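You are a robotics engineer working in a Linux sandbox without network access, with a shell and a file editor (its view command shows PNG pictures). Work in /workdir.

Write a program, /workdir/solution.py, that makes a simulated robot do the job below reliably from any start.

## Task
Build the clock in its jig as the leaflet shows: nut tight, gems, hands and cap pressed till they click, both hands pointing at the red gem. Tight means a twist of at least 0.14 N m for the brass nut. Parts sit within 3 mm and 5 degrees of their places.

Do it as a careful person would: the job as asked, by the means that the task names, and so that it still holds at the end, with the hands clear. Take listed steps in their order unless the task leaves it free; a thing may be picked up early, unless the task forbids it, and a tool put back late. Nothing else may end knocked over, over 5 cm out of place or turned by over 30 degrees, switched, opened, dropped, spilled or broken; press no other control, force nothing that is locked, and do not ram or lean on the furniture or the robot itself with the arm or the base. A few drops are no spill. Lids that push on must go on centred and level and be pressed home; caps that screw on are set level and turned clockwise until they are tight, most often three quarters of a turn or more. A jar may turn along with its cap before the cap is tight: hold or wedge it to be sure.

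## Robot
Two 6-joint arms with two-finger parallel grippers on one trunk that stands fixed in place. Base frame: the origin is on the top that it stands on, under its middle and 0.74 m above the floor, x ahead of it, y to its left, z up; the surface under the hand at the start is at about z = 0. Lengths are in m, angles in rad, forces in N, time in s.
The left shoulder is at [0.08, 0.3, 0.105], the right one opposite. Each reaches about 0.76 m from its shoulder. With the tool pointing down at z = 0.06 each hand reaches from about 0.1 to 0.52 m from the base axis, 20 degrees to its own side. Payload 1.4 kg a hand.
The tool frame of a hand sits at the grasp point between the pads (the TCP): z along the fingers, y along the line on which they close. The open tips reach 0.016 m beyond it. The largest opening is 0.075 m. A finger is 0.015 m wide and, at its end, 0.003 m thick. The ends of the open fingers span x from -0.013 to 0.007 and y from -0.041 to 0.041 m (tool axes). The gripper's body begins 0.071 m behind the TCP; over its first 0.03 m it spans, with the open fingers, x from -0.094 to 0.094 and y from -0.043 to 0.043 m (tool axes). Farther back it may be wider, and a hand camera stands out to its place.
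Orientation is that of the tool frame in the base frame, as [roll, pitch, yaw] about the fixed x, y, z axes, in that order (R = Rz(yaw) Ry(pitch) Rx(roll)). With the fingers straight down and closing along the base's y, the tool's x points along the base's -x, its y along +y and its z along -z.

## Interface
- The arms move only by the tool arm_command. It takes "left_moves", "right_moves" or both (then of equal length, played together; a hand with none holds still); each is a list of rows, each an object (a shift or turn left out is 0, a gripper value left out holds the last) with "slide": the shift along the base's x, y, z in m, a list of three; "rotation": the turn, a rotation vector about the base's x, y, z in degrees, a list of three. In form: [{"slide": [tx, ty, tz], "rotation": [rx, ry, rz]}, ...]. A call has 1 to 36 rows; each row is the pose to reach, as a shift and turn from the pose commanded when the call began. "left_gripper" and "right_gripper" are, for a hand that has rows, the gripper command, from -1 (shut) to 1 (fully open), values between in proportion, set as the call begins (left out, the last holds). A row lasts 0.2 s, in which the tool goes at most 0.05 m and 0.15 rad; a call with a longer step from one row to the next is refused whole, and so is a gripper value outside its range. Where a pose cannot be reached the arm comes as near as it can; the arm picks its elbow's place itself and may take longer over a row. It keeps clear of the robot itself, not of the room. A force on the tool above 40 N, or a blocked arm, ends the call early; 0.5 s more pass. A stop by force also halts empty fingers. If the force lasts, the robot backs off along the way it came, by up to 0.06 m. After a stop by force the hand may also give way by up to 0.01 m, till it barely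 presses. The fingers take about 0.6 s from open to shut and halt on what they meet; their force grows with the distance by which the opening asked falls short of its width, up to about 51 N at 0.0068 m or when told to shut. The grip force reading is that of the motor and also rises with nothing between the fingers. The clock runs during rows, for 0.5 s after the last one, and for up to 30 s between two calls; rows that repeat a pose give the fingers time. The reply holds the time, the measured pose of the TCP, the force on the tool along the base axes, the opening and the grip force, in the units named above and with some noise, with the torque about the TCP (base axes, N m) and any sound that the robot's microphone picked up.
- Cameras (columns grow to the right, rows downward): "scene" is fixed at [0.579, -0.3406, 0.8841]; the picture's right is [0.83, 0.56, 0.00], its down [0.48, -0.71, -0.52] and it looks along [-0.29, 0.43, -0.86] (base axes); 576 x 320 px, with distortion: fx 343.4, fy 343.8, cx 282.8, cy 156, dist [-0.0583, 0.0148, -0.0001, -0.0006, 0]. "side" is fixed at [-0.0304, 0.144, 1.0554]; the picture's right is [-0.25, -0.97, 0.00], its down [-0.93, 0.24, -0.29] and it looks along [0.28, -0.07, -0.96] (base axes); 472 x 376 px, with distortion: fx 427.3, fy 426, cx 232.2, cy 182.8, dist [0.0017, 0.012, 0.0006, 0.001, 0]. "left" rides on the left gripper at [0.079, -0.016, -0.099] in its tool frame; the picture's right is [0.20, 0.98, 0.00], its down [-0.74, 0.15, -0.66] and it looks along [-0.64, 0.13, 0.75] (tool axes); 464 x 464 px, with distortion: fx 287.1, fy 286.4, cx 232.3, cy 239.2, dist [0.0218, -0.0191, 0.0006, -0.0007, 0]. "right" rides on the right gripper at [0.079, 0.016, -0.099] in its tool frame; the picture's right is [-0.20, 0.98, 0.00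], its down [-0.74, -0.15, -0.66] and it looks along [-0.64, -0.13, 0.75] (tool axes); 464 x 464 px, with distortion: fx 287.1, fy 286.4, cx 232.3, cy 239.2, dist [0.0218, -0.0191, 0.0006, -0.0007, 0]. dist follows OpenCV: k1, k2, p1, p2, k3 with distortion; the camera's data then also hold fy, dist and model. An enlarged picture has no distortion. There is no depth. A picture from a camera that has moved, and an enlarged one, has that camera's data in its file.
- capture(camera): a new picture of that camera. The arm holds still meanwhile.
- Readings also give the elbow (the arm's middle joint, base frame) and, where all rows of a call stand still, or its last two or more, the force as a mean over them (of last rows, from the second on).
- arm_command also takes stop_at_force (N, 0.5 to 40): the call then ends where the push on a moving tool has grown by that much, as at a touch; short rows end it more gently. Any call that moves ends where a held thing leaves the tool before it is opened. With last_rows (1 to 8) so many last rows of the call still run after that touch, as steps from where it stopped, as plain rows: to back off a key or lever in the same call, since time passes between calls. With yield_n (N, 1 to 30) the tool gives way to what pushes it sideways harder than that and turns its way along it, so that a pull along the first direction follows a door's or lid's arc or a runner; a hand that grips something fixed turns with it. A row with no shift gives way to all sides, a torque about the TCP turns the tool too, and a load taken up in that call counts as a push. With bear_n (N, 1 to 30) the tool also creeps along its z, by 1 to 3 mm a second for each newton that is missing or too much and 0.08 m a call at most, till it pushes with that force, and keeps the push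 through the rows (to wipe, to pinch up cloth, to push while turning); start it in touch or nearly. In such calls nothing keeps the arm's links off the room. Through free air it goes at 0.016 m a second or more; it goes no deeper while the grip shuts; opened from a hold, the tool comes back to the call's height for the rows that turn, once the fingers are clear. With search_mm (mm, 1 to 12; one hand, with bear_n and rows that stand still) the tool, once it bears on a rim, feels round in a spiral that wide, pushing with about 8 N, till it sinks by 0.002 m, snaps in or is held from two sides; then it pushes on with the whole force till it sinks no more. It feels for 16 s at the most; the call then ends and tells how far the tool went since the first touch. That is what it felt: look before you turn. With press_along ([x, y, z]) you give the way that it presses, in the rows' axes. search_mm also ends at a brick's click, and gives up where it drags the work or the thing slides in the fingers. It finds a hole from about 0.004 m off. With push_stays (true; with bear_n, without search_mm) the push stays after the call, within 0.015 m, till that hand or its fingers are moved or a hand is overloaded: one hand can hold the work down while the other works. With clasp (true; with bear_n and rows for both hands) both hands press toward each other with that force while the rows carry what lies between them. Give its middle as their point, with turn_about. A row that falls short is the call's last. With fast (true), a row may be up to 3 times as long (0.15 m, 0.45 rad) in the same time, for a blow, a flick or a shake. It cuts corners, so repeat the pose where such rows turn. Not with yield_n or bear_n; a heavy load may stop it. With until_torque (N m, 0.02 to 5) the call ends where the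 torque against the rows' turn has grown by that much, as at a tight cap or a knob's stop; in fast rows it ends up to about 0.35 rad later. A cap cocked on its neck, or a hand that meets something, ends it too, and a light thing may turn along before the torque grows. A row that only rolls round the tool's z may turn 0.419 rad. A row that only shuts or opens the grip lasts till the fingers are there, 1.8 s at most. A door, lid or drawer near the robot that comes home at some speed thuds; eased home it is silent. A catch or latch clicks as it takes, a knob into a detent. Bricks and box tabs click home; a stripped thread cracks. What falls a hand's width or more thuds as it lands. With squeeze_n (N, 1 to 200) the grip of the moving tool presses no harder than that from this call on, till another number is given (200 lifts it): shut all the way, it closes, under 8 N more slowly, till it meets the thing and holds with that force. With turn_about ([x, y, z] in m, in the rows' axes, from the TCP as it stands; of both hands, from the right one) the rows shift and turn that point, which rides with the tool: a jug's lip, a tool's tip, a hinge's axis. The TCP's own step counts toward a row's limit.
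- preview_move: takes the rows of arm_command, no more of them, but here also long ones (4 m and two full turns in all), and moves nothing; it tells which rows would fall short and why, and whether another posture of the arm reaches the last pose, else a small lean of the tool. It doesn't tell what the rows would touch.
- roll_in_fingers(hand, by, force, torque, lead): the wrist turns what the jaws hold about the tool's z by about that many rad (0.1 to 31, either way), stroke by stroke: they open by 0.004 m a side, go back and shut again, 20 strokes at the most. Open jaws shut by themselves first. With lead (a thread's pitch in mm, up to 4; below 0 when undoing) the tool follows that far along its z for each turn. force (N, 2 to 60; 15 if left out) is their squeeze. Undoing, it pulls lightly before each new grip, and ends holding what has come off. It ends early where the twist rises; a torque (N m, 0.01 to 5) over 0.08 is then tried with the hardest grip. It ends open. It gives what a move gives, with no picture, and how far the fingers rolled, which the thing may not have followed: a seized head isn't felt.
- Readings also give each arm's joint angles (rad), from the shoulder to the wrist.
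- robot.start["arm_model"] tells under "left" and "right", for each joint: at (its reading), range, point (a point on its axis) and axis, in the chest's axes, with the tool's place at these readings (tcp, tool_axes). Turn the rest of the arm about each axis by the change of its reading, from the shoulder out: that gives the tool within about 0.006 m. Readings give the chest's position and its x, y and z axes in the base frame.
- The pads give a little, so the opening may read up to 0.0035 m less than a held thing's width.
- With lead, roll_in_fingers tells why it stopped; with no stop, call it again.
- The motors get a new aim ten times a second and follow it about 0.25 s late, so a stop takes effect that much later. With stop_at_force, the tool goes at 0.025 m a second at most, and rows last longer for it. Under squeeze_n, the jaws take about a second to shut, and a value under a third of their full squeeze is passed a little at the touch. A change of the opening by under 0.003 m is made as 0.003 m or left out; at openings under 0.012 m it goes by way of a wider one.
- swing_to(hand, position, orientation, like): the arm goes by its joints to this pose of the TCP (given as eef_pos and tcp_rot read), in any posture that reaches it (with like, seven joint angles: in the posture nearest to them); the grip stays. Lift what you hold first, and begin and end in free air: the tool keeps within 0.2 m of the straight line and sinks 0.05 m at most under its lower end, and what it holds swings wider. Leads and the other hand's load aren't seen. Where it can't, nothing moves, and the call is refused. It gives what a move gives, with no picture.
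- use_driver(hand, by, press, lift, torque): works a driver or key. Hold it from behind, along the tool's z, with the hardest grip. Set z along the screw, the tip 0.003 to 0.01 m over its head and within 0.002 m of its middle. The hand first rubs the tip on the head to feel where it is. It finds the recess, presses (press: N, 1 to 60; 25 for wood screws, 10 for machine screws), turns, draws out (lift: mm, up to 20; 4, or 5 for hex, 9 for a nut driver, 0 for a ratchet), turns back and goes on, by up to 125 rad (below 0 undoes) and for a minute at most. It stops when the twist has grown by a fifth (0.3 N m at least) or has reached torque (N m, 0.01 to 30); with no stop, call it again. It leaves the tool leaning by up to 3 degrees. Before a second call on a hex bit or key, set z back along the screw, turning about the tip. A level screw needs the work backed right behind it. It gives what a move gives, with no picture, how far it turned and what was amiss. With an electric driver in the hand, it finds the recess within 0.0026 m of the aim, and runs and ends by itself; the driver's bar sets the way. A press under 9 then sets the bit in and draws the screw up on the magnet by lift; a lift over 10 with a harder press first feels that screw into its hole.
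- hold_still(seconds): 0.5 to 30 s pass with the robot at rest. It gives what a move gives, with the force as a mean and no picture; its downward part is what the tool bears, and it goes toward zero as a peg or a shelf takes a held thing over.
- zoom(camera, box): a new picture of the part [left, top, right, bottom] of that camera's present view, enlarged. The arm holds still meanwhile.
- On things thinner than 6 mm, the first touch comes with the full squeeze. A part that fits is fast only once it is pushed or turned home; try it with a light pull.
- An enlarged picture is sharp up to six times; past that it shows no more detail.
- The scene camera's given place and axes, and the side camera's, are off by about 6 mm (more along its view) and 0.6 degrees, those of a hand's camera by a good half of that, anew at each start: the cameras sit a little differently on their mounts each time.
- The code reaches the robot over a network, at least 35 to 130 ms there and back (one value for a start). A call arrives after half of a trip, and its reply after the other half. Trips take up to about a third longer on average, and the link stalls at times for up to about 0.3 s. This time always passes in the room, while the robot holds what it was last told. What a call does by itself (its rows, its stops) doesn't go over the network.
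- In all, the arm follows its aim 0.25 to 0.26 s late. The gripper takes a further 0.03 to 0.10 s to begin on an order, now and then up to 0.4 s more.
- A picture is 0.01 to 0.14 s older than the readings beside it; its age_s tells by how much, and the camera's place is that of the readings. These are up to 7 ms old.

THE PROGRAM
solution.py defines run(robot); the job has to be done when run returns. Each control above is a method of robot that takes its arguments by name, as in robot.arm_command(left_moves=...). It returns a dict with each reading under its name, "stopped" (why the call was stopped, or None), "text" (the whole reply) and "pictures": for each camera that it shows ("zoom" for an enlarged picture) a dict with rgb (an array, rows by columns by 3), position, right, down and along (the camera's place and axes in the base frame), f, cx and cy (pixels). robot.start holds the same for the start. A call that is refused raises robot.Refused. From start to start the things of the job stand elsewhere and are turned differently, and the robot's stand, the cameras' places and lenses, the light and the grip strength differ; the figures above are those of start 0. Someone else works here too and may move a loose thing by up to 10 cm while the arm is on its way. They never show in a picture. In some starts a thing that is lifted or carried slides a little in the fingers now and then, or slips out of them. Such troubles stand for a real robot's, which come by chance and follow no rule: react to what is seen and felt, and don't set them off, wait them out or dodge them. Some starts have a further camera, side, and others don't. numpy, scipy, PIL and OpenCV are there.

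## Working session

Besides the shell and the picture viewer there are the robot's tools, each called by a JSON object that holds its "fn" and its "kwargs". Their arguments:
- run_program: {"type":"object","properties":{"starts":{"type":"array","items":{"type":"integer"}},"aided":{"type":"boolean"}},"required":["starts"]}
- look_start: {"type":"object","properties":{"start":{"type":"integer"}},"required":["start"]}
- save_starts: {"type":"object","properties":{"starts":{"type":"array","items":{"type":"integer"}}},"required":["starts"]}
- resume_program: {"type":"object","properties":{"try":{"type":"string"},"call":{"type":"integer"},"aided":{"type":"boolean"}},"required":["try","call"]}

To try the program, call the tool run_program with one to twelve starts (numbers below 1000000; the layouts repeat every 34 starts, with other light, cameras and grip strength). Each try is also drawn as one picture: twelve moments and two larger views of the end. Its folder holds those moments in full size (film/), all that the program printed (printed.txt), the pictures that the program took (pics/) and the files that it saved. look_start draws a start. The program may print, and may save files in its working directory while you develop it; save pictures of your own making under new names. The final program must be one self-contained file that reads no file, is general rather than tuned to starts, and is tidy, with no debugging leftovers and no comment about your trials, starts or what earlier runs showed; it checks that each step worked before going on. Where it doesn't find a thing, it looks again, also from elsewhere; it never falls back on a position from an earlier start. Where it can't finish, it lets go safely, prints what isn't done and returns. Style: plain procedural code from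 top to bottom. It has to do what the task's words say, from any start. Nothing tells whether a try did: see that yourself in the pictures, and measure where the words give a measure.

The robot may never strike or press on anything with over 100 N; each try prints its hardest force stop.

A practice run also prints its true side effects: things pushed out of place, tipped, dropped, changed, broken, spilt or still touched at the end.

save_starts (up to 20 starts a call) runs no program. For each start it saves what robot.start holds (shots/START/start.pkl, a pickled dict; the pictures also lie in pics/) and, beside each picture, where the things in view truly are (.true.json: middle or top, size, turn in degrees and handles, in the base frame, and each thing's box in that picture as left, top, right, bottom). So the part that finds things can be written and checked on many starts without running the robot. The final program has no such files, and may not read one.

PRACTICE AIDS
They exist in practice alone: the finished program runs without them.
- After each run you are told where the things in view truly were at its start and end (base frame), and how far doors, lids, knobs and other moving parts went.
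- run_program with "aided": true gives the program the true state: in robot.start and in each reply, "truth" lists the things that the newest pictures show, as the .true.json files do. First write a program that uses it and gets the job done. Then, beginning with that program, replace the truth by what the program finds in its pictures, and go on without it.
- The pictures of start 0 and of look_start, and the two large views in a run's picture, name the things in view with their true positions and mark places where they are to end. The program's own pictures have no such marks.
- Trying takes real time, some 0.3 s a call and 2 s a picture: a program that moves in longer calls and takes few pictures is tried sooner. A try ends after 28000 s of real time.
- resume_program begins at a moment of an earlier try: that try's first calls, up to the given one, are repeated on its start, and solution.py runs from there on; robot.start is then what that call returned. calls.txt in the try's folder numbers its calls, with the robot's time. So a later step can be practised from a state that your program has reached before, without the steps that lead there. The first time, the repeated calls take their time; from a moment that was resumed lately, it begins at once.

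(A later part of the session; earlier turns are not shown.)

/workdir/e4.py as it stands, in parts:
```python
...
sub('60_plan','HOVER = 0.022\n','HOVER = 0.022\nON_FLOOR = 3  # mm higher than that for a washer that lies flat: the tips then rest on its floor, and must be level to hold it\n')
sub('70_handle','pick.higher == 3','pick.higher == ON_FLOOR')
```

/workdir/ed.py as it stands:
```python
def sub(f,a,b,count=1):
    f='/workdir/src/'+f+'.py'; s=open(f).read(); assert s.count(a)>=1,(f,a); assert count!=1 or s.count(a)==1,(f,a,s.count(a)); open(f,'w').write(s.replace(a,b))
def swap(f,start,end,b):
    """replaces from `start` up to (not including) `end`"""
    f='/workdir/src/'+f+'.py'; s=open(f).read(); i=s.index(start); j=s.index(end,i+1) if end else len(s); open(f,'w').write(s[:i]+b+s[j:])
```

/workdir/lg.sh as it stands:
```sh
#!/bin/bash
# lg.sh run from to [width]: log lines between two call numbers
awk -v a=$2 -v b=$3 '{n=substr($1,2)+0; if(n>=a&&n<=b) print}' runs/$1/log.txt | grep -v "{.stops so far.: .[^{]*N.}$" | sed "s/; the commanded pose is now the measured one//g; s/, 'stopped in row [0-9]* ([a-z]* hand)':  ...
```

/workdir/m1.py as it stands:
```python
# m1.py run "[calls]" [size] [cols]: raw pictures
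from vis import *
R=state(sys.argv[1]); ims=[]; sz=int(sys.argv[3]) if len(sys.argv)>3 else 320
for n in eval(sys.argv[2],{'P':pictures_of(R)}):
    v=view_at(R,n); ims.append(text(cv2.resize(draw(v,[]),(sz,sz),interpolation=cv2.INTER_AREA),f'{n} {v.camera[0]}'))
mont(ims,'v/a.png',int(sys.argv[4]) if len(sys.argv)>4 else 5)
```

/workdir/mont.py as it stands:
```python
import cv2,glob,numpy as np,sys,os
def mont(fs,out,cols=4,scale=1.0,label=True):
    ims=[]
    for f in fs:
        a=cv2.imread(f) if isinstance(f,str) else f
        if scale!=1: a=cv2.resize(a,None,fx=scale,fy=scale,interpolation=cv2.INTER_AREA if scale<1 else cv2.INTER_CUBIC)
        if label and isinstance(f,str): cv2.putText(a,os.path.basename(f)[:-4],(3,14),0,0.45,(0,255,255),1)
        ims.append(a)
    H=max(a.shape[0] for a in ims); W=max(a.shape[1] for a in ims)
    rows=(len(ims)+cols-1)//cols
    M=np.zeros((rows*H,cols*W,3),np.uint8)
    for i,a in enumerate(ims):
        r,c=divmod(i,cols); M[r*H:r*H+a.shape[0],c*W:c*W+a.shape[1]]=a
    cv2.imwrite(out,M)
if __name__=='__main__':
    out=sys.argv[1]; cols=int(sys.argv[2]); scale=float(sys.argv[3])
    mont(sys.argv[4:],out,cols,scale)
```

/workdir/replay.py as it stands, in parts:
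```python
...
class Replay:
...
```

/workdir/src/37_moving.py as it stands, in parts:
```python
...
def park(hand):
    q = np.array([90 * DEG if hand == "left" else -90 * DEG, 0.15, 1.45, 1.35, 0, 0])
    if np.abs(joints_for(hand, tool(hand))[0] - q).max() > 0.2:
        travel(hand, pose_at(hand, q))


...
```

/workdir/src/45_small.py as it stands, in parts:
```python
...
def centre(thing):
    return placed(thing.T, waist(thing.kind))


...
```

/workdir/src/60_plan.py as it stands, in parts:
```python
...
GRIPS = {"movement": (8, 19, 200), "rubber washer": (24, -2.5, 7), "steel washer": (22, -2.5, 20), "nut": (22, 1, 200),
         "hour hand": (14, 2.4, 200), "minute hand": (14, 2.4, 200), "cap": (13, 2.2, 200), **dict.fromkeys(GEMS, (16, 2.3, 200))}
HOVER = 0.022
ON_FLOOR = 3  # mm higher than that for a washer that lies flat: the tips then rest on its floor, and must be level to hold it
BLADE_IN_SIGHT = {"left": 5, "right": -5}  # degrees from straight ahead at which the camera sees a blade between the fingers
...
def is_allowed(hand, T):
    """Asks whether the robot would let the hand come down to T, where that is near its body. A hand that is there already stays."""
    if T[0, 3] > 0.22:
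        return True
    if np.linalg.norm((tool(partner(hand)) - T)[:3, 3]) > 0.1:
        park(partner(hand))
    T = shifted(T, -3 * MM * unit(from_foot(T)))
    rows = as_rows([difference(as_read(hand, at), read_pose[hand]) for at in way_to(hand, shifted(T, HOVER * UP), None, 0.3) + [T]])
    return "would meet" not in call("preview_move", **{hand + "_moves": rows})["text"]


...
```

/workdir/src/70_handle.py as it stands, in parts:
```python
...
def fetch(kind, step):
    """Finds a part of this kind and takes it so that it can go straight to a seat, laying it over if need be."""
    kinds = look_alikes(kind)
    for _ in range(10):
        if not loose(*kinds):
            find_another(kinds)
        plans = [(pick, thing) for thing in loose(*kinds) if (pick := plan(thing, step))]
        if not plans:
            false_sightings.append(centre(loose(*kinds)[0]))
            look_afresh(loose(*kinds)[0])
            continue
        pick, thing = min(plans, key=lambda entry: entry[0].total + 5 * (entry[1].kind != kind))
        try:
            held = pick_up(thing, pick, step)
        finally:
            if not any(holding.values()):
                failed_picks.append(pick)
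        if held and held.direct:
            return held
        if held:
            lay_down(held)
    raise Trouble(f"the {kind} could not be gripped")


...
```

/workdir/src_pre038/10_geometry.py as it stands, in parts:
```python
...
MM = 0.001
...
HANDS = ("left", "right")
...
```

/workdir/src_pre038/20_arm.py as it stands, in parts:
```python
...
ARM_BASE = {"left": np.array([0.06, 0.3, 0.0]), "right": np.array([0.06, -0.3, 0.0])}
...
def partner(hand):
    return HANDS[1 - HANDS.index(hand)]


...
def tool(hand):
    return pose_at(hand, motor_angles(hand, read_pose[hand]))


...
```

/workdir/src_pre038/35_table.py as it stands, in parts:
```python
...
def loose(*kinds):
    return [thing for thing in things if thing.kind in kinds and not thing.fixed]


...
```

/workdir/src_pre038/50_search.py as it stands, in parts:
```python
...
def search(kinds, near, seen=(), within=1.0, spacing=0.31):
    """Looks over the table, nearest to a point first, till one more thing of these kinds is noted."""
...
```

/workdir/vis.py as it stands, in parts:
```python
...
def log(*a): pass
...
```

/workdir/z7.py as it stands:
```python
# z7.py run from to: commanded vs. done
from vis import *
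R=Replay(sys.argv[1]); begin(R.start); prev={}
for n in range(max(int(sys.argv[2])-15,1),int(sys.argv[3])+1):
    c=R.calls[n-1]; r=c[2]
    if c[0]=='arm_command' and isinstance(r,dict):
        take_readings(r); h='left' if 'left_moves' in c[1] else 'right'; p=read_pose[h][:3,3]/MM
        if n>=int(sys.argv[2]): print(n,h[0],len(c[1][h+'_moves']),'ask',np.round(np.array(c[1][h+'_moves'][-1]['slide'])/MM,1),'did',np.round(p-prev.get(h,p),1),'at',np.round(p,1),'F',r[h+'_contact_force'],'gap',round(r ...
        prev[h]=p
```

```bash
cd /workdir; grep -v preview_move runs/040_start35/log.txt | awk '/plan hour hand/{f=1} f' | cut -c1-170 | head -24; python3 - <<'E'
from vis import *
import collections,re
R=Replay('040_start35'); C=collections.Counter()
for c in R.calls:
    if c[0]=='preview_move' and isinstance(c[2],dict):
        m=re.search(r'would meet [a-z\' ]*|every row',c[2]['text']); C[list(c[1])[0][:5],m and m[0]]+=1
print(C)
E
```

```text
[1017 2223s] plan hour hand (484.4 -18.0 18.0 y-88.5 t0.1) right (484.6 -19.5 37.2 y96.5 t170.0) lean -10.0 direct False rough False 2.0 gap 29.0
[1022 2234s] inspect right hour hand (486.2 -16.5 17.1 y-88.7 t1.2) q 0.73 s 0.56 moved [1.8, 1.4, -0.9] sunk 1.04
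[1025 2237s] arrived True r[-0.1, -0.1, -0.0] s[0.4, -0.8, -0.2]
[1026 2239s] gap hour hand 7 13.3
[1027 2240s] gap hour hand 200 12.6
[1029 2242s] in hand hour hand q 0.69 s 0.53 r[-0.2, 0.1, 0.8] s[0.4, 0.0, 0.8] [-1.6, 0.0, 16.0]
[1029 2242s] lay (181.7 18.4 18.1 y144.4 t169.5) (180.0 20.0 0.1 y-41.4 t0.5)
[1031 2247s] in hand hour hand q 0.86 s 0.51 r[0.8, -0.7, 0.0] s[-1.1, -0.3, 1.6] [-1.4, -0.0, 15.9]
[1033 2251s] laid r[0.5, 0.3, -0.1] s[0.7, 1.3, -0.9] (180.4 21.5 -0.6 y-41.4 t0.7) [1.4, 0.8, 7.6]
[1036 2253s] inspect right hour hand (180.4 20.5 0.5 y-41.8 t2.5) q 0.81 s 0.65 moved [0.1, -1.1, 1.2] sunk -0.11
[1078 2263s] plan hour hand (180.4 20.5 0.4 y-41.8 t2.5) right (181.2 19.9 18.8 y143.2 t177.5) lean 0.0 direct False rough False 1.13 gap 29.0
[1081 2265s] inspect right hour hand (179.8 20.9 0.1 y-41.7 t2.0) q 0.82 s 0.66 moved [-0.6, 0.3, -0.4] sunk 0.15
[1125 2277s] arrived True r[-0.1, 0.1, 0.2] s[0.1, -1.2, -0.7]
[1126 2278s] gap hour hand 7 13.6
[1127 2279s] gap hour hand 200 12.6
[1129 2281s] in hand hour hand q 0.88 s 0.55 r[-0.3, -0.5, -0.5] s[-1.8, 0.0, 1.4] [-2.3, 0.0, 16.5]
[1129 2281s] lay (199.0 50.4 18.8 y143.2 t180.0) (200.0 50.0 0.1 y-41.1 t0.6)
[1131 2283s] in hand hour hand q 0.89 s 0.67 r[-0.2, 0.1, 0.1] s[-1.3, -0.2, 1.9] [-2.4, 0.0, 16.6]
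[1133 2287s] laid r[-0.4, 0.3, 0.2] s[0.4, -1.1, -0.8] (200.4 48.8 -0.9 y-41.0 t0.4) [0.5, -0.6, 4.9]
[1136 2289s] inspect right hour hand (199.7 47.3 -0.6 y-41.0 t1.7) q 0.79 s 0.47 moved [-0.5, -1.5, 0.2] sunk 0.85
[1178 2299s] plan hour hand (199.7 47.3 0.2 y-41.0 t1.7) right (200.5 47.0 18.6 y144.0 t178.3) lean 0.0 direct False rough False 1.07 gap 29.0
[1181 2301s] inspect right hour hand (201.0 47.1 0.7 y-41.3 t1.9) q 0.81 s 0.6 moved [1.3, -0.2, 0.5] sunk -0.49
[1225 2312s] arrived True r[-0.2, 0.2, -0.0] s[-1.4, -0.5, -0.1]
[1226 2314s] gap hour hand 7 13.6
Counter({('left_', 'would meet the other arm'): 3766, ('right', 'every row'): 1246, ('left_', None): 28, ('left_', 'every row'): 25})
```

```bash
cd /workdir && for s in 48 53 40; do echo == $s; grep -nE "TROUBLE|CHECKPOINT|leant" runs/040_start$s/log.txt | cut -d: -f2- | cut -c1-130 | head -14; done; grep -c leant runs/040_*/log.txt | tr '\n' ' '
```

```text
== 48
[43 218s] CHECKPOINT survey
[83 296s] CHECKPOINT movement
[124 345s] CHECKPOINT rubber washer
[150 399s] CHECKPOINT dial on
[158 420s] CHECKPOINT dial
[428 961s] TROUBLE steel washer no steel washer was found
[678 1432s] TROUBLE steel washer no steel washer was found
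[937 1958s] TROUBLE steel washer no steel washer was found
[1189 2483s] TROUBLE steel washer no steel washer was found
[1439 3000s] TROUBLE steel washer no steel washer was found
[1689 3528s] TROUBLE steel washer no steel washer was found
== 53
[42 213s] CHECKPOINT survey
[101 314s] TROUBLE movement stopped in row 17 (left hand): the force on the tool passed its limit at 58 N (the readings are from a
[130 369s] TROUBLE in set_in the movement does not go down to its seat True
[130 369s] TROUBLE movement the movement does not go down to its seat
[163 410s] CHECKPOINT movement
[189 449s] TROUBLE in set_in the rubber washer does not go over the shaft True
[189 449s] TROUBLE rubber washer the rubber washer does not go over the shaft
[285 566s] TROUBLE in set_in the rubber washer does not go over the shaft True
[285 566s] TROUBLE rubber washer the rubber washer does not go over the shaft
[290 579s] TROUBLE rubber washer stopped in row 3 (left hand): the held thing left the tool; the commanded pose is now the measure
[571 1109s] TROUBLE rubber washer no rubber washer was found
[1270 2613s] TROUBLE rubber washer no rubber washer was found
[1512 3135s] TROUBLE rubber washer no rubber washer was found
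== 40
[42 223s] CHECKPOINT survey
[68 298s] TROUBLE in set_in the movement does not go down to its seat True
[68 298s] TROUBLE movement the movement does not go down to its seat
[84 319s] CHECKPOINT movement
[120 363s] CHECKPOINT rubber washer
[155 423s] CHECKPOINT dial on
[163 441s] CHECKPOINT dial
[191 489s] CHECKPOINT steel washer
[219 538s] CHECKPOINT nut on
[284 901s] CHECKPOINT nut
[320 968s] CHECKPOINT red gem
[354 1021s] CHECKPOINT blue gem
[390 1057s] CHECKPOINT blue gem
[436 1179s] CHECKPOINT blue gem
runs/040_start35/log.txt:0 runs/040_start36/log.txt:0 runs/040_start39/log.txt:0 runs/040_start40/log.txt:0 runs/040_start42/log.txt:0 runs/040_start46/log.txt:0 runs/040_start48/log.txt:0 runs/040_start51/log.txt:0 runs/040_start53/log.txt:0 runs/040_start54/log.txt:0 runs/040_start55/log.txt:0 runs/040_start56/log.txt:0 
```

```bash
cd /workdir && cat > e5.py <<'E'
from ed import *
sub('60_plan','''    """Asks whether the robot would let the hand come down to T, where that is near its body. A hand that is there already stays."""
    if T[0, 3] > 0.22:
        return True
    if np.linalg.norm((tool(partner(hand)) - T)[:3, 3]) > 0.1:
        park(partner(hand))
''','''    """Asks whether the robot would let the hand come down to T, where that is near its body."""
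    if T[0, 3] > NEAR_BODY:
        return True
    if np.linalg.norm((tool(partner(hand)) - T)[:3, 3]) < 0.1:
        return False
''')
sub('60_plan','HOVER = 0.022\n','HOVER, NEAR_BODY = 0.022, 0.22\n')
sub('70_handle','''        plans = [(pick, thing) for''','''        if min(centre(thing)[0] for thing in loose(*kinds)) < NEAR_BODY + 0.02:
            for hand in HANDS:
                park(hand)
        plans = [(pick, thing) for''')
E
python3 e5.py; ./lg.sh 040_start48 40 185 260 | grep -vE "preview|in hand|host|off |settled" | cut -c1-420 | awk 'NR<3 || /steel|CHECK/' | head -20; grep survey runs/040_start48/log.txt | head -1 | cut -c1-1200
```

```text
[43 218s] survey [('base','(321.4 126.1 0.0 y-0.7 t0.0)'),('tray','(274.9 -109.6 0.0 y-0.4 t0.0)'),('dial','(372.4 395.3 30.0 y-31.6 t0.0)'),('board','(429.6 -140.4 0.0 y1.8 t0.0)'),('pink gem','(207.1 -84.4 8.0 y-174.4 t89.8)'),('rubber washer','(394.4 -57.9 
[43 218s] CHECKPOINT survey
[83 296s] CHECKPOINT movement
[124 345s] CHECKPOINT rubber washer
[150 399s] CHECKPOINT dial on
[158 420s] CHECKPOINT dial
[158 421s] plan steel washer (395.7 -106.4 18.0 y2.1 t0.1) left (393.9 -104.2 32.8 y129.9 t155.1) lean 25.0 direct True rough False 1.17 gap 37.0
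[163 430s] inspect left steel washer (398.7 -106.7 15.8 y2.1 t0.3) q 0.77 s 0.86 moved [2.9,-0.3,-2.2] sunk 2.23
[168 438s] gap steel washer 7 0.0
[170 440s] plan steel washer (398.7 -106.7 18.1 y2.1 t0.3) left (395.9 -105.8 32.8 y162.7 t154.7) lean 25.0 direct True rough False 1.26 gap 37.0
[172 442s] inspect failed steel washer None
[173 443s] inspect failed steel washer None
[177 453s] search ['steel washer'] [400.0,-112.9,18.0] 1 []
[179 455s] search ['steel washer'] [320.0,-112.9,12.0] 1 []
[181 457s] search ['steel washer'] [320.0,-32.9,12.0] 1 []
[185 467s] search ['steel washer'] [200.0,87.1,0.0] 1 []
[43 218s] survey [('base', '(321.4 126.1 0.0 y-0.7 t0.0)'), ('tray', '(274.9 -109.6 0.0 y-0.4 t0.0)'), ('dial', '(372.4 395.3 30.0 y-31.6 t0.0)'), ('board', '(429.6 -140.4 0.0 y1.8 t0.0)'), ('pink gem', '(207.1 -84.4 8.0 y-174.4 t89.8)'), ('rubber washer', '(394.4 -57.9 18.1 y5.1 t0.5)'), ('steel washer', '(395.7 -106.4 18.0 y2.1 t0.1)'), ('green gem', '(275.4 -89.8 12.0 y-3.4 t0.2)'), ('red gem', '(274.3 -129.9 12.0 y2.0 t0.1)'), ('pink gem', '(313.4 -130.2 12.0 y-2.7 t0.2)'), ('green gem', '(180.2 -140.7 4.1 y-2.9 t30.9)'), ('gem', '(191.5 -193.4 12.1 y-153.1 t134.0)'), ('cap', '(364.7 -193.3 0.0 y1.8 t0.0)'), ('minute hand', '(456.3 -149.3 18.0 y-88.0 t0.1)'), ('blue gem', '(253.6 -216.3 4.0 y-1.5 t0.2)'), ('hour hand', '(453.3 -50.4 18.0 y-88.5 t0.2)'), ('blue gem', '(79.8 48.3 4.1 y64.3 t31.0)'), ('pink gem', '(183.9 5.3 4.0 y-6.6 t0.2)'), ('green gem', '(261.3 12.3 4.0 y1.1 t0.0)'), ('green gem', '(91.2 -19.7 4.0 y0.3 t0.1)'), ('gem', '(363.3 -69.7 12.1 y116.1 t134.0)'), ('nut', '(397.1 -156.0 18.0 y5.1 t0.0)')]
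```

```bash
cd /workdir && ./lg.sh 040_start48 158 173 200; cat u4.py | head -20; python3 u4.py 040_start48 "steel washer" 412 -101 158 180 | head; python3 m1.py 040_start48 "[163,170,172,177]" 400 4; python3 z7.py 040_start48 163 169
```

```text
[158 420s] CHECKPOINT dial
[158 421s] plan steel washer (395.7 -106.4 18.0 y2.1 t0.1) left (393.9 -104.2 32.8 y129.9 t155.1) lean 25.0 direct True rough False 1.17 gap 37.0
[163 430s] inspect left steel washer (398.7 -106.7 15.8 y2.1 t0.3) q 0.77 s 0.86 moved [2.9,-0.3,-2.2] sunk 2.23
[167 433s] arrived True r[0.1,0.2,-0.2] s[-0.7,0.2,0.7]
[168 438s] gap steel washer 7 0.0
[170 440s] plan steel washer (398.7 -106.7 18.1 y2.1 t0.3) left (395.9 -105.8 32.8 y162.7 t154.7) lean 25.0 direct True rough False 1.26 gap 37.0
[172 442s] inspect failed steel washer None
[173 443s] inspect failed steel washer None
# u4.py run kind x y calls : truth of the nearest such thing
from vis import *
R=Replay(sys.argv[1]); kind=sys.argv[2]; p=np.array([float(sys.argv[3]),float(sys.argv[4])])*MM; last=None
for n in range(int(sys.argv[5]),int(sys.argv[6])+1):
    r=R.calls[n-1][2]
    tr=[t for t in (r.get('truth') or []) if kind in t['name']] if isinstance(r,dict) else []
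    if tr:
        t=min(tr,key=lambda t:np.linalg.norm(np.array(t['centre'][:2])-p)); s=(t['name'],t['centre'],t['yaw'],t['tilt'])
        if s!=last: print(n,*s)
        last=s
158 steel washer [0.412, -0.101, 0.019] -88.0 0
164 l 4 ask [  1.1   1.2 -12.7] did [  2.3   2.  -12. ] at [ 409.9 -110.    53.1] F [1.2, -1.0, 0.9] gap 37.0   
165 l 4 ask [ -0.3  -0.6 -13. ] did [ -0.3  -0.9 -14.5] at [ 409.6 -110.9   38.6] F [1.1, -1.3, 1.0] gap 37.0   
166 l 3 ask [0.  0.3 1.5] did [1.1 0.5 0.4] at [ 410.7 -110.4   39. ] F [-0.9, 1.4, -1.7] gap 37.0   
167 l 3 ask [-1.1 -0.2  1.1] did [-0.4 -0.4  0.4] at [ 410.3 -110.8   39.4] F [-1.5, 0.8, -0.9] gap 37.0   
168 l 3 ask [0. 0. 0.] did [ 2.  -2.4  4.7] at [ 412.3 -113.2   44.1] F [0.0, 0.0, 0.7] gap 0.0 {'squeeze_n': 7}  
169 l 3 ask [0. 0. 0.] did [ 0.1  0.1 -0.1] at [ 412.4 -113.1   44. ] F [-0.9, 1.8, 1.1] gap 37.0 {'squeeze_n': 200}  Traceback (most recent call last):
  File "/workdir/m1.py", line 5, in <module>
    v=view_at(R,n); ims.append(text(cv2.resize(draw(v,[]),(sz,sz),interpolation=cv2.INTER_AREA),f'{n} {v.camera[0]}'))
  File "/workdir/vis.py", line 42, in view_at
    return view_of(R.calls[n-1][1]['camera'],list(r['pictures'].values())[0])
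                   ~~~~~~~~~~~~~~~^^^^^^^^^^
KeyError: 'camera'
```

View /workdir/v/a.png

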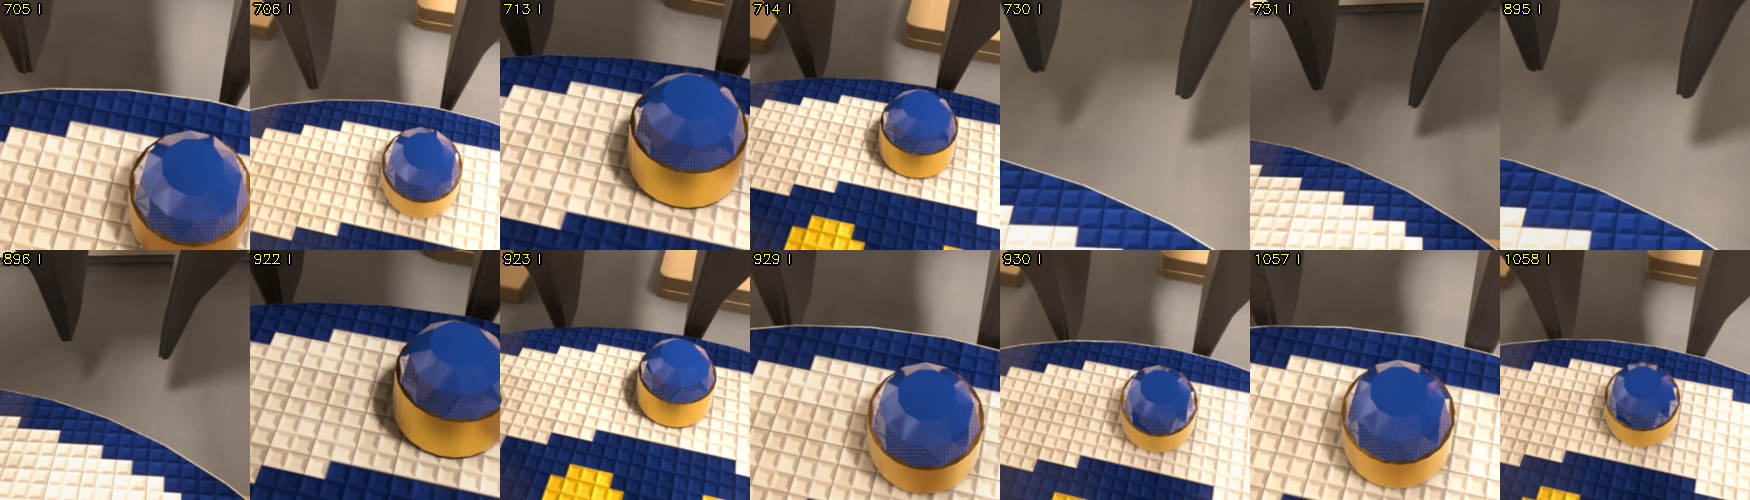

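```bash
cd /workdir && python3 m1.py 040_start48 "[163,172,173,177]" 400 4; python3 - <<'E'
from vis import *
R=Replay('040_start48')
for n in (163,167,168,169,170,171):
    r=R.calls[n-1][2]; print(n,R.calls[n-1][0],[ (t['centre'],t['tilt']) for t in r.get('truth') or [] if 'steel' in t['name']],r.get('heard'),r.get('left_finger_gap'), r.get('clock'))
E
```

```text
163 zoom [([0.412, -0.101, 0.019], 0)] None None None
167 arm_command [([0.412, -0.101, 0.019], 0)] None 0.037 368.8
168 arm_command [] None 0.0 372.0
169 arm_command [] None 0.037 373.4
170 arm_command [] None 0.037 374.9
171 arm_command [] None 0.037 378.4
```

View /workdir/v/a.png

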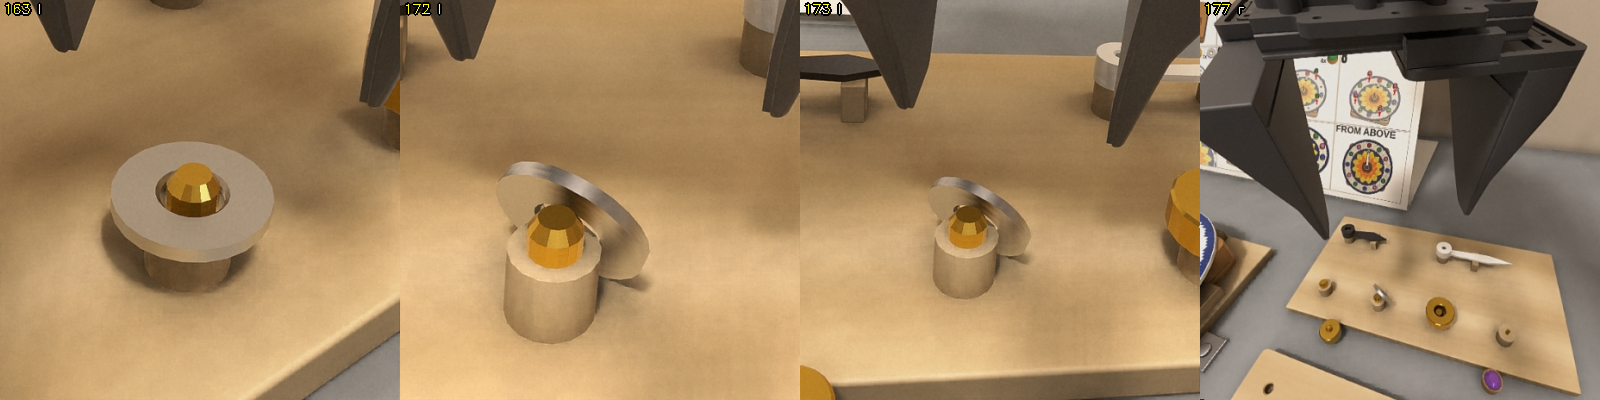

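```bash
cd /workdir && cat > z12.py <<'E'
# tool displacement during the first gentle closing of each pick
from vis import *
import re
rows=[]
for d in sorted(glob.glob('runs/035_*')+glob.glob('runs/040_*')):
    R=Replay(d[5:]); L=open(d+'/log.txt').read()
    for m in re.finditer(r'\[(\d+) \d+s\] gap (.*?) 7 (\S+)',L):
        n=int(m[1]); c=R.calls[n-1]; h='left' if 'left_moves' in c[1] else 'right'
        prev=[k for k in R.calls[max(n-6,0):n-1] if isinstance(k[2],dict) and h+'_eef_pos' in k[2] and k[0]=='arm_command']
        if not prev: continue
        a=np.array(prev[-1][2][h+'_eef_pos']); b=np.array(c[2][h+'_eef_pos'])
        pa=np.array(prev[-2][2][h+'_eef_pos']) if len(prev)>1 else a
        ask=np.array(prev[-1][1].get(h+'_moves',[{'slide':[0,0,0]}])[-1]['slide'])
        rows.append((d[5:],n,m[2],h,float(m[3])-GRIPS[m[2]][0],(b-a)/MM,np.linalg.norm((a-ARM_BASE[h])[:2]),ask/MM,(a-pa)/MM))
pickle.dump(rows,open('/tmp/z12.pkl','wb'))
D=np.array([r[5] for r in rows]); print(len(rows),'dz pct',np.percentile(D[:,2],[1,5,50,95,99]).round(1),'xy',np.percentile(np.hypot(*D[:,:2].T),[50,95,99]).round(1))
bad=[r for r in rows if r[4]<-2.4 or r[4]>2]; print('bad',len(bad))
for r in rows:
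    if abs(r[5][2])>1.8 or r[4]<-2.4: print(r[0][4:],r[1],r[2],r[3][0],'gaperr %.1f'%r[4],'moved',r[5].round(1),'reach %.2f'%r[6],'last ask z %.1f did %.1f'%(r[7][2],r[8][2]))
E
python3 z12.py | cut -c1-140 | head -50
```

```text
829 dz pct [-2.3 -1.6 -0.3  0.9  2.8] xy [0.8 2.2 3.5]
bad 10
start102 569 green gem r gaperr -0.6 moved [-1.1 -0.7 -2.1] reach 0.32 last ask z -13.0 did -12.5
start102 847 hour hand r gaperr -0.4 moved [1.8 2.4 3.1] reach 0.51 last ask z -11.1 did -10.5
start37 954 hour hand l gaperr -0.7 moved [ 0.4 -0.3  2. ] reach 0.51 last ask z -1.9 did -2.9
start37 1018 minute hand r gaperr -1.1 moved [1.2 1.  4.2] reach 0.49 last ask z 1.3 did 0.9
start41 189 nut l gaperr -1.8 moved [ 0.1  0.2 -3.1] reach 0.49 last ask z -12.2 did -12.1
start41 492 blue gem r gaperr -0.6 moved [ 0.2  0.  -2.6] reach 0.41 last ask z -11.8 did -11.5
start41 658 green gem l gaperr -0.6 moved [-0.3  1.1 -2.1] reach 0.43 last ask z -1.6 did -1.4
start41 890 minute hand r gaperr -0.6 moved [2.  0.7 3.8] reach 0.50 last ask z -3.3 did -4.3
start43 177 steel washer r gaperr -1.2 moved [-1.2  1.1 -2.2] reach 0.39 last ask z -1.2 did -1.2
start44 140 steel washer l gaperr -1.9 moved [-0.1  0.  -2. ] reach 0.40 last ask z -13.4 did -12.8
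start44 163 nut l gaperr -1.9 moved [-0.5 -0.3 -2.1] reach 0.43 last ask z -1.3 did -1.7
start44 259 red gem l gaperr -0.4 moved [-1.   0.3 -2.4] reach 0.38 last ask z -12.1 did -12.0
start44 784 hour hand l gaperr -0.5 moved [ 0.8 -0.5  2. ] reach 0.44 last ask z 2.2 did 2.6
start47 1195 pink gem l gaperr -0.7 moved [ 0.4 -1.7  2.5] reach 0.45 last ask z -0.1 did 0.4
start50 174 nut l gaperr -0.7 moved [ 1.8 -1.6  3.3] reach 0.53 last ask z 4.5 did 3.6
start52 572 green gem l gaperr -1.1 moved [0.  0.  2.7] reach 0.44 last ask z 0.5 did 0.5
start52 666 gem r gaperr 1.2 moved [-0.5 -0.9 -2.1] reach 0.31 last ask z -13.5 did -14.1
start52 772 pink gem l gaperr -0.8 moved [-1.4  0.  -2.4] reach 0.41 last ask z -12.6 did -12.4
start52 832 pink gem l gaperr -0.5 moved [ 0.2 -0.7 -2.3] reach 0.48 last ask z -1.2 did -1.1
start52 898 hour hand l gaperr -1.1 moved [ 3.  -2.4  4.3] reach 0.50 last ask z -8.8 did -9.3
start35 3135 hour hand r gaperr -0.4 moved [-1.  -0.2 -2.2] reach 0.38 last ask z -1.0 did -1.1
start35 5749 hour hand r gaperr -0.4 moved [-0.8 -1.3 -2.2] reach 0.40 last ask z -1.0 did -0.4
start35 5851 hour hand r gaperr -0.4 moved [-0.5 -0.9 -2. ] reach 0.40 last ask z -12.3 did -11.5
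start35 6055 hour hand r gaperr -0.7 moved [ 0.1  1.  -2.7] reach 0.38 last ask z -12.5 did -11.7
start35 6350 hour hand r gaperr -0.7 moved [1.3 1.9 2.6] reach 0.40 last ask z 1.5 did 1.2
start36 165 steel washer l gaperr -0.8 moved [-0.7  1.2 -3.3] reach 0.47 last ask z -14.5 did -14.4
start36 816 hour hand l gaperr -0.4 moved [ 1.7 -0.5  1.9] reach 0.49 last ask z 4.0 did 3.3
start39 711 cap l gaperr -13.0 moved [ 2.3  4.6 -6. ] reach 0.54 last ask z -1.3 did -0.6
start40 466 green gem l gaperr -0.6 moved [ 0.1  0.1 -1.9] reach 0.30 last ask z -13.1 did -12.2
start40 710 minute hand l gaperr -1.5 moved [ 2.2 -1.9  3.6] reach 0.48 last ask z 1.4 did 2.0
start42 785 green gem l gaperr -0.2 moved [ 1.1 -0.7 -1.9] reach 0.32 last ask z -13.2 did -13.7
start42 995 hour hand l gaperr -0.7 moved [ 2.2 -1.   2.8] reach 0.43 last ask z 1.3 did 1.2
start42 1022 minute hand l gaperr -0.5 moved [ 0.5 -0.6  2.4] reach 0.47 last ask z 1.6 did 0.6
start46 171 nut l gaperr -2.2 moved [ 1.  -2.4  4.4] reach 0.57 last ask z 1.7 did 2.3
start46 354 blue gem l gaperr -0.6 moved [-0.7  0.7 -1.9] reach 0.31 last ask z -12.2 did -11.7
start46 723 pink gem l gaperr -0.6 moved [-0.7  1.3 -2.3] reach 0.39 last ask z -12.8 did -12.2
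start46 816 hour hand r gaperr -0.8 moved [-0.8 -0.8 -2.2] reach 0.51 last ask z -12.0 did -11.3
start48 168 steel washer l gaperr -22.0 moved [ 2.  -2.4  4.7] reach 0.54 last ask z 1.1 did 0.4
start51 915 minute hand l gaperr -0.7 moved [ 1.2 -1.7  2.5] reach 0.48 last ask z 1.7 did 1.2
start53 211 rubber washer r gaperr -4.2 moved [-0.4 -1.2 -0.1] reach 0.35 last ask z 0.0 did -0.1
start53 226 rubber washer r gaperr -3.9 moved [-0.4 -0.2  0. ] reach 0.35 last ask z 0.0 did -0.6
start53 247 rubber washer l gaperr -3.9 moved [-0.6  1.6 -0.5] reach 0.32 last ask z 0.0 did 0.1
start53 257 rubber washer l gaperr -2.7 moved [ 0.4 -0.2  0.1] reach 0.32 last ask z 0.0 did 0.0
start54 159 nut r gaperr -0.4 moved [1.1 0.3 1.9] reach 0.40 last ask z 2.0 did 2.1
start54 491 blue gem r gaperr -0.6 moved [-0.4 -0.2 -2.1] reach 0.33 last ask z -11.6 did -11.5
start54 636 green gem l gaperr -0.8 moved [ 0.  -1.8  2. ] reach 0.48 last ask z -11.7 did -11.1
start54 722 pink gem l gaperr -1.0 moved [0.3 0.6 1.8] reach 0.45 last ask z 0.6 did 0.3
start54 1473 hour hand r gaperr -0.6 moved [-0.8 -1.5 -2. ] reach 0.34 last ask z -11.7 did -11.8
```

```bash
cd /workdir && ./lg.sh 040_start53 42 292 150 | grep -vE "preview|survey|host |search" | cut -c1-150 | head -100
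```

```text
[96 306s] plan movement (131.0 207.2 0.3 y-107.0 t0.6) left (132.7 205.4 36.3 y133.0 t154.4) lean -25.0 direct True rough False 1.02 gap 28.0
[99 310s] inspect left movement (128.5 208.6 2.8 y-107.1 t0.6) q 0.75 s 0.62 moved [-2.5,1.5,2.4] sunk -2.48
[100 311s] plan movement (128.5 208.6 0.3 y-107.1 t0.6) left (128.7 208.1 35.3 y72.9 t179.4) lean 0.0 direct True rough False 0.67 gap 28.0
[101 314s]   > arm_command {} {'stopped': 'stopped in row 17 (left hand): the force on the tool passed its limit at 58 N (the readings are from after 
[101 314s] TROUBLE movement stopped in row 17 (left hand): the force on the tool passed its limit at 58 N (the readings are from after the stop)
[105 315s] plan movement (128.5 208.6 0.3 y-107.1 t0.6) left (128.7 208.4 35.8 y27.9 t174.8) lean 5.0 direct True rough False 0.83 gap 28.0
[107 318s] inspect left movement (134.1 207.2 1.6 y-106.8 t0.6) q 0.78 s 0.78 moved [5.6,-1.5,1.3] sunk -1.25
[113 322s] arrived True r[-0.1,-0.1,0.4] s[1.0,0.8,0.3]
[114 324s] gap movement 7 6.5
[115 325s] gap movement 200 6.5
[117 327s] in hand movement q 0.64 s 0.67 r[-0.2,-0.5,0.1] s[-1.8,0.2,-1.8] [0.6,0.1,8.2]
[121 335s] in hand movement q 0.67 s 0.69 r[0.1,1.1,0.4] s[0.1,-0.1,0.1] [0.3,0.1,8.4]
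[121 335s] off [-0.6,-2.8,31.2] 1.18
[126 340s] settled [0.1,-0.1,23.8]
[127 343s] sunk to [-1.7,1.7,20.4] [1.1,-1.5,7.3]
[128 346s] sunk to [-1.5,1.8,20.5] [-0.5,0.2,3.8]
[129 365s] sunk to [-3.7,9.8,20.3] [0.5,0.7,5.9]
[130 369s] sunk to [-3.6,9.8,20.1] [1.0,-0.3,6.4]
[130 369s] TROUBLE in set_in the movement does not go down to its seat True
[130 369s] TROUBLE movement the movement does not go down to its seat
[131 370s] lay (180.1 20.6 33.7 y68.2 t174.0) (180.0 19.8 0.3 y-66.9 t0.4)
[133 376s] in hand movement q 0.7 s 0.66 r[-0.1,2.6,0.2] s[1.2,0.1,-0.1] [0.4,0.1,8.5]
[136 380s] laid r[0.0,0.1,-0.1] s[-0.7,-0.3,1.7] (179.8 20.6 2.0 y-67.2 t2.2) [0.6,2.0,2.9]
[139 383s] inspect left movement (180.9 20.7 0.2 y-68.1 t0.4) q 0.76 s 0.74 moved [1.7,1.0,-1.7] sunk 0.01
[141 385s] plan movement (180.9 20.7 0.2 y-68.1 t0.4) left (181.1 20.8 35.7 y67.0 t174.6) lean 5.0 direct True rough False -0.2 gap 28.0
[143 386s] inspect left movement (180.9 20.7 0.2 y-68.1 t0.5) q 0.75 s 0.77 moved [0.1,-0.0,-0.1] sunk 0.08
[148 389s] arrived True r[-0.1,-0.1,0.0] s[0.1,0.8,-0.7]
[149 391s] gap movement 7 6.8
[150 392s] gap movement 200 6.8
[152 394s] in hand movement q 0.78 s 0.68 r[-0.4,0.1,-0.2] s[-0.8,0.3,-1.9] [1.0,0.2,9.2]
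[155 401s] in hand movement q 0.76 s 0.68 r[-0.1,0.1,-0.0] s[0.0,-0.0,0.0] [1.0,0.1,9.2]
[155 401s] off [0.8,-0.8,32.3] 0.79
[158 404s] settled [0.9,-0.4,23.3]
[159 406s] sunk to [0.5,-0.5,1.8] [1.1,-3.4,6.8]
[163 410s] lies movement (0.9 0.2 0.3 y0.0 t0.2) 0.64 0.76
[163 410s] CHECKPOINT movement
[163 410s] plan rubber washer (409.9 -139.6 18.1 y2.6 t0.7) right (409.3 -139.7 32.5 y-156.9 t169.8) lean 10.0 direct True rough False 0.27 gap 39.0
[167 419s] inspect right rubber washer (410.0 -138.7 17.7 y-2.8 t1.2) q 0.83 s 0.93 moved [0.1,0.9,-0.4] sunk 0.54
[171 423s] arrived True r[-0.2,0.1,0.1] s[0.7,-0.4,0.5]
[172 426s] gap rubber washer 7 22.0
[174 429s] in hand rubber washer q 0.75 s 0.78 r[-0.4,0.7,0.2] s[-0.4,0.0,2.0] [0.8,0.0,13.8]
[178 436s] in hand rubber washer q 0.75 s 0.78 r[-0.1,0.1,0.2] s[-0.2,-0.0,0.4] [0.6,-0.0,14.1]
[178 436s] off [1.0,2.6,48.7] 0.13
[180 438s] settled [-0.2,-0.4,44.8]
[182 439s] in hand rubber washer q 0.75 s 0.83 r[0.1,-0.3,-0.1] s[0.0,-0.0,-0.0] [0.6,-0.0,14.1]
[182 439s] off [-0.4,-1.3,44.1] 0.53
[185 444s] settled [0.2,-0.7,44.6]
[187 445s] in hand rubber washer q 0.76 s 0.81 r[-0.1,0.3,-0.2] s[-0.0,-0.0,0.1] [0.6,-0.0,14.2]
[187 445s] off [-1.0,-0.6,45.9] 0.28
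[189 449s] in hand rubber washer q 0.65 s 0.79 r[3.3,-35.9,0.7] s[-1.6,-0.1,-2.4] [0.2,-0.1,11.9]
[189 449s] ring at [-4.1,-2.1,22.5] 34.39
[189 449s] TROUBLE in set_in the rubber washer does not go over the shaft True
[189 449s] TROUBLE rubber washer the rubber washer does not go over the shaft
[190 452s] lay (176.6 22.3 14.4 y-35.6 t160.5) (179.9 20.2 1.3 y114.7 t6.1)
[192 461s] in hand rubber washer q 0.69 s 0.78 r[-0.1,-12.8,0.2] s[-0.6,0.1,-0.1] [-0.1,0.1,12.0]
[195 468s] laid r[-0.2,-0.6,0.4] s[1.2,0.5,5.7] (180.7 20.9 6.9 y113.7 t17.9) [-1.5,2.9,1.9]
[198 471s] inspect right rubber washer (177.9 19.5 3.2 y3.0 t9.4) q 0.89 s 0.94 moved [-3.1,-1.3,-3.6] sunk -1.29
[202 472s] plan rubber washer (177.9 19.5 1.9 y3.0 t9.4) right (178.5 18.3 17.2 y-60.4 t179.4) lean -10.0 direct True rough False 0.63 gap 39.0
[205 474s] inspect right rubber washer (177.0 21.3 0.7 y0.3 t1.5) q 0.82 s 0.94 moved [-1.0,2.1,-1.2] sunk -0.41
[210 479s] arrived True r[-0.4,-0.3,-0.1] s[0.6,0.4,-0.7]
[211 482s] gap rubber washer 7 19.8
[219 488s] plan rubber washer (177.0 21.3 0.3 y0.3 t1.5) right (177.2 21.2 16.8 y-86.7 t178.5) lean 0.0 direct True rough False 1.6 gap 39.0
[221 489s] inspect right rubber washer (172.6 19.6 1.0 y-2.2 t1.2) q 0.81 s 0.94 moved [-4.5,-1.7,0.7] sunk -0.72
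[225 493s] arrived True r[-0.2,0.2,0.5] s[-0.0,0.2,-0.3]
[226 496s] gap rubber washer 7 20.1
[235 502s] plan rubber washer (172.6 19.6 0.3 y-2.2 t1.2) left (172.4 19.1 16.7 y45.8 t178.8) lean 0.0 direct True rough False 1.49 gap 39.0
[241 513s] inspect left rubber washer (174.4 21.1 0.4 y0.1 t0.9) q 0.84 s 0.95 moved [1.9,1.5,0.2] sunk -0.21
[246 518s] arrived True r[0.1,0.3,-0.0] s[-0.5,0.5,-0.9]
[247 520s] gap rubber washer 7 20.1
[250 523s] plan rubber washer (174.4 21.1 0.2 y0.1 t0.9) left (174.6 21.0 16.7 y70.5 t179.1) lean 0.0 direct True rough False 1.45 gap 39.0
[252 525s] inspect left rubber washer (173.5 22.4 0.7 y-2.8 t1.0) q 0.84 s 0.95 moved [-0.9,1.3,0.5] sunk -0.5
[256 529s] arrived True r[-0.4,-0.2,-0.2] s[0.4,-0.2,-0.4]
[257 531s] gap rubber washer 7 21.3
[259 534s] in hand rubber washer q 0.73 s 0.68 r[1.4,-3.4,-0.0] s[-2.7,0.4,0.5] [-2.5,0.5,15.4]
[262 542s] in hand rubber washer q 0.74 s 0.64 r[1.0,-1.0,0.2] s[-0.4,-0.0,0.6] [-2.8,0.5,15.9]
[262 542s] off [-1.4,-5.5,49.5] 1.6
[264 545s] settled [-0.9,0.7,46.3]
[266 546s] in hand rubber washer q 0.76 s 0.72 r[0.5,-0.0,-0.2] s[-0.3,-0.0,0.3] [-3.1,0.5,16.2]
[266 546s] off [0.2,2.0,45.4] 1.09
[268 549s] settled [-0.5,0.6,44.7]
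[270 550s] in hand rubber washer q 0.78 s 0.67 r[0.2,-0.6,-0.2] s[-0.1,-0.0,0.1] [-3.1,0.5,16.3]
[270 550s] off [0.9,2.2,45.0] 0.58
[272 553s] settled [-0.9,-0.4,44.2]
[274 554s] in hand rubber washer q 0.77 s 0.71 r[-0.1,-0.1,-0.5] s[0.0,0.0,-0.0] [-3.1,0.5,16.3]
[274 554s] off [0.2,2.7,44.3] 0.2
[277 558s] settled [0.4,-0.0,45.3]
[279 558s] in hand rubber washer q 0.79 s 0.74 r[-0.1,-0.3,-0.1] s[0.1,-0.0,-0.1] [-3.0,0.5,16.2]
[279 558s] off [1.8,0.1,46.3] 0.31
[281 561s] settled [-0.9,-0.2,44.3]
[283 562s] in hand rubber washer q 0.74 s 0.72 r[0.3,0.5,-0.5] s[-0.0,-0.0,-0.0] [-3.1,0.5,16.2]
[283 562s] off [-0.2,1.0,44.6] 0.68
[285 566s] in hand rubber washer q 0.49 s 0.71 r[13.1,8.8,-0.7] s[3.3,-0.3,-5.7] [-0.0,0.6,10.6]
[285 566s] ring at [-1.4,5.7,29.4] 16.63
[285 566s] TROUBLE in set_in the rubber washer does not go over the shaft True
[285 566s] TROUBLE rubber washer the rubber washer does not go over the shaft
[286 568s] lay (139.2 19.7 15.9 y150.9 t177.0) (139.7 19.5 3.4 y82.0 t16.3)
[288 576s] in hand rubber washer q 0.66 s 0.71 r[5.3,0.5,-1.5] s[0.4,-0.2,-0.5] [0.4,0.6,10.2]
[290 579s]   > arm_command {} {'stopped': 'stopped in row 3 (left hand): the held thing left the tool'}
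[290 579s] TROUBLE rubber washer stopped in row 3 (left hand): the held thing left the tool
```

```bash
cd /workdir && python3 m1.py 040_start53 "[187,189,283,285,99,107]" 300 6; python3 u4.py 040_start53 "rubber" 337 30 176 190;  python3 u4.py 040_start53 "movement" 337 30 176 177; python3 u4.py 040_start53 "rubber" 337 30 280 286; python3 z7.py 040_start53 188 188;  python3 z7.py 040_start53 284 284; python3 z7.py 040_start53 100 104; for k in "rubber washer" "steel washer" nut; do echo $k $(cat runs/03[3-5]_*/log.txt runs/040_*/log.txt | grep -c "CHECKPOINT $k\$") $(cat runs/03[3-5]_*/log.txt runs/040_*/log.txt | grep -c "in set_in the $k does not"); done; cat runs/03[3-5]_*/log.txt runs/040_*/log.txt | grep "ring at" | sed 's/.*ring at //; s/[][,]//g' | awk '{d=sqrt($1*$1+$2*$2); printf "%.1f/%d/%d ", d,$3,$4}' | fold -w 200
```

```text
176 rubber washer [0.335, 0.032, 0.088] -65.0 1
179 rubber washer [0.334, 0.026, 0.08] -65.0 3
180 rubber washer [0.335, 0.027, 0.084] -65.0 1
183 rubber washer [0.338, 0.03, 0.088] -65.0 0
184 rubber washer [0.336, 0.028, 0.085] -65.0 1
185 rubber washer [0.335, 0.028, 0.085] -65.0 1
188 rubber washer [0.331, 0.024, 0.062] -53.0 58
190 rubber washer [0.333, 0.028, 0.091] -53.0 59
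176 clock movement [0.331, 0.031, 0.047] -90.0 0
280 rubber washer [0.337, 0.032, 0.083] 1.0 7
281 rubber washer [0.337, 0.033, 0.084] 1.0 7
284 rubber washer [0.338, 0.036, 0.063] -10.0 76
286 rubber washer [0.34, 0.034, 0.088] -10.0 76
188 r 9 ask [  0.6   1.3 -24.8] did [ -3.4  -2.6 -26.2] at [326.4  33.1  74.8] F [0.2, -0.1, 0.5] gap 20.5   
284 l 8 ask [ -0.5  -1.4 -23.6] did [ -0.4   2.3 -21.4] at [338.1  18.3  86.5] F [0.0, -0.2, 0.6] gap 21.3   
101 l 17 ask [-5.8 -7.6  7.9] did [  9.4 -15.8  26.5] at [158.5 185.6  77.5] F [-0.4, 0.5, 5.3] gap 27.7   ): the force on the tool passed its limit 
102 l 5 ask [ 0.3  0.9 30. ] did [-0.8  1.6 31. ] at [157.7 187.2 108.5] F [0.8, 0.0, -1.4] gap 28.1   
rubber washer 46 3
steel washer 43 1
nut 43 1
0.8/22/1 0.6/13/0 1.6/14/0 1.1/24/0 0.2/13/0 0.6/10/0 1.3/20/1 1.3/13/0 2.1/13/0 1.1/22/2 1.6/13/0 0.9/21/35 2.7/15/0 1.7/21/1 1.1/15/0 0.3/15/1 1.4/22/0 1.5/13/0 1.7/14/1 2.2/20/0 1.0/13/0 1.4/14/0 0
.4/21/1 0.5/11/1 0.4/15/0 1.7/24/0 0.6/13/0 3.1/15/1 0.7/23/0 1.0/12/0 0.7/13/0 0.3/22/0 1.1/13/0 0.7/14/0 0.6/22/1 1.2/14/0 1.8/11/0 2.2/21/19 2.7/25/13 1.5/21/0 1.0/14/0 1.2/15/0 2.7/24/1 0.6/14/0 0
.1/14/0 1.2/21/0 2.8/14/0 1.1/15/0 0.9/20/0 2.4/15/0 3.0/22/1 1.8/22/0 1.3/11/0 0.8/12/0 0.6/23/0 0.2/15/0 1.2/15/1 1.7/20/0 1.2/13/0 1.3/15/0 1.4/20/2 1.1/10/2 0.7/17/0 1.9/21/0 0.6/11/0 1.8/14/0 0.4
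/24/0 0.7/14/0 1.2/15/1 0.7/22/1 0.6/14/0 0.5/14/1 1.5/23/0 1.1/13/0 1.1/14/0 0.1/20/0 2.0/12/1 0.6/14/0 0.3/23/0 1.1/13/0 0.4/15/0 0.8/20/0 0.9/13/0 0.9/13/1 1.5/23/0 8.8/23/18 1.4/22/0 0.4/12/0 1.7/
15/0 0.7/21/0 0.1/14/0 0.9/16/0 0.3/23/0 0.8/11/0 0.9/13/0 1.1/23/0 0.4/13/0 1.1/15/0 2.7/21/5 1.2/12/0 0.1/16/0 0.9/20/0 1.4/13/0 2.4/15/0 0.8/22/0 1.5/21/1 0.4/14/0 2.2/14/0 2.8/22/1 1.0/14/0 2.1/16
/0 1.3/24/1 0.6/13/0 1.1/17/0 1.0/23/1 1.3/11/0 0.8/14/1 2.1/21/1 1.6/15/0 0.6/14/1 0.6/19/0 0.9/12/0 1.0/14/0 1.1/23/1 1.7/22/2 0.6/15/0 1.0/16/1 4.6/22/34 5.9/29/16 0.7/21/0 0.1/13/0 3.1/16/0 0.4/22
/0 1.1/13/0 1.2/14/0 0.7/22/0 0.0/14/0 0.2/15/0 
```

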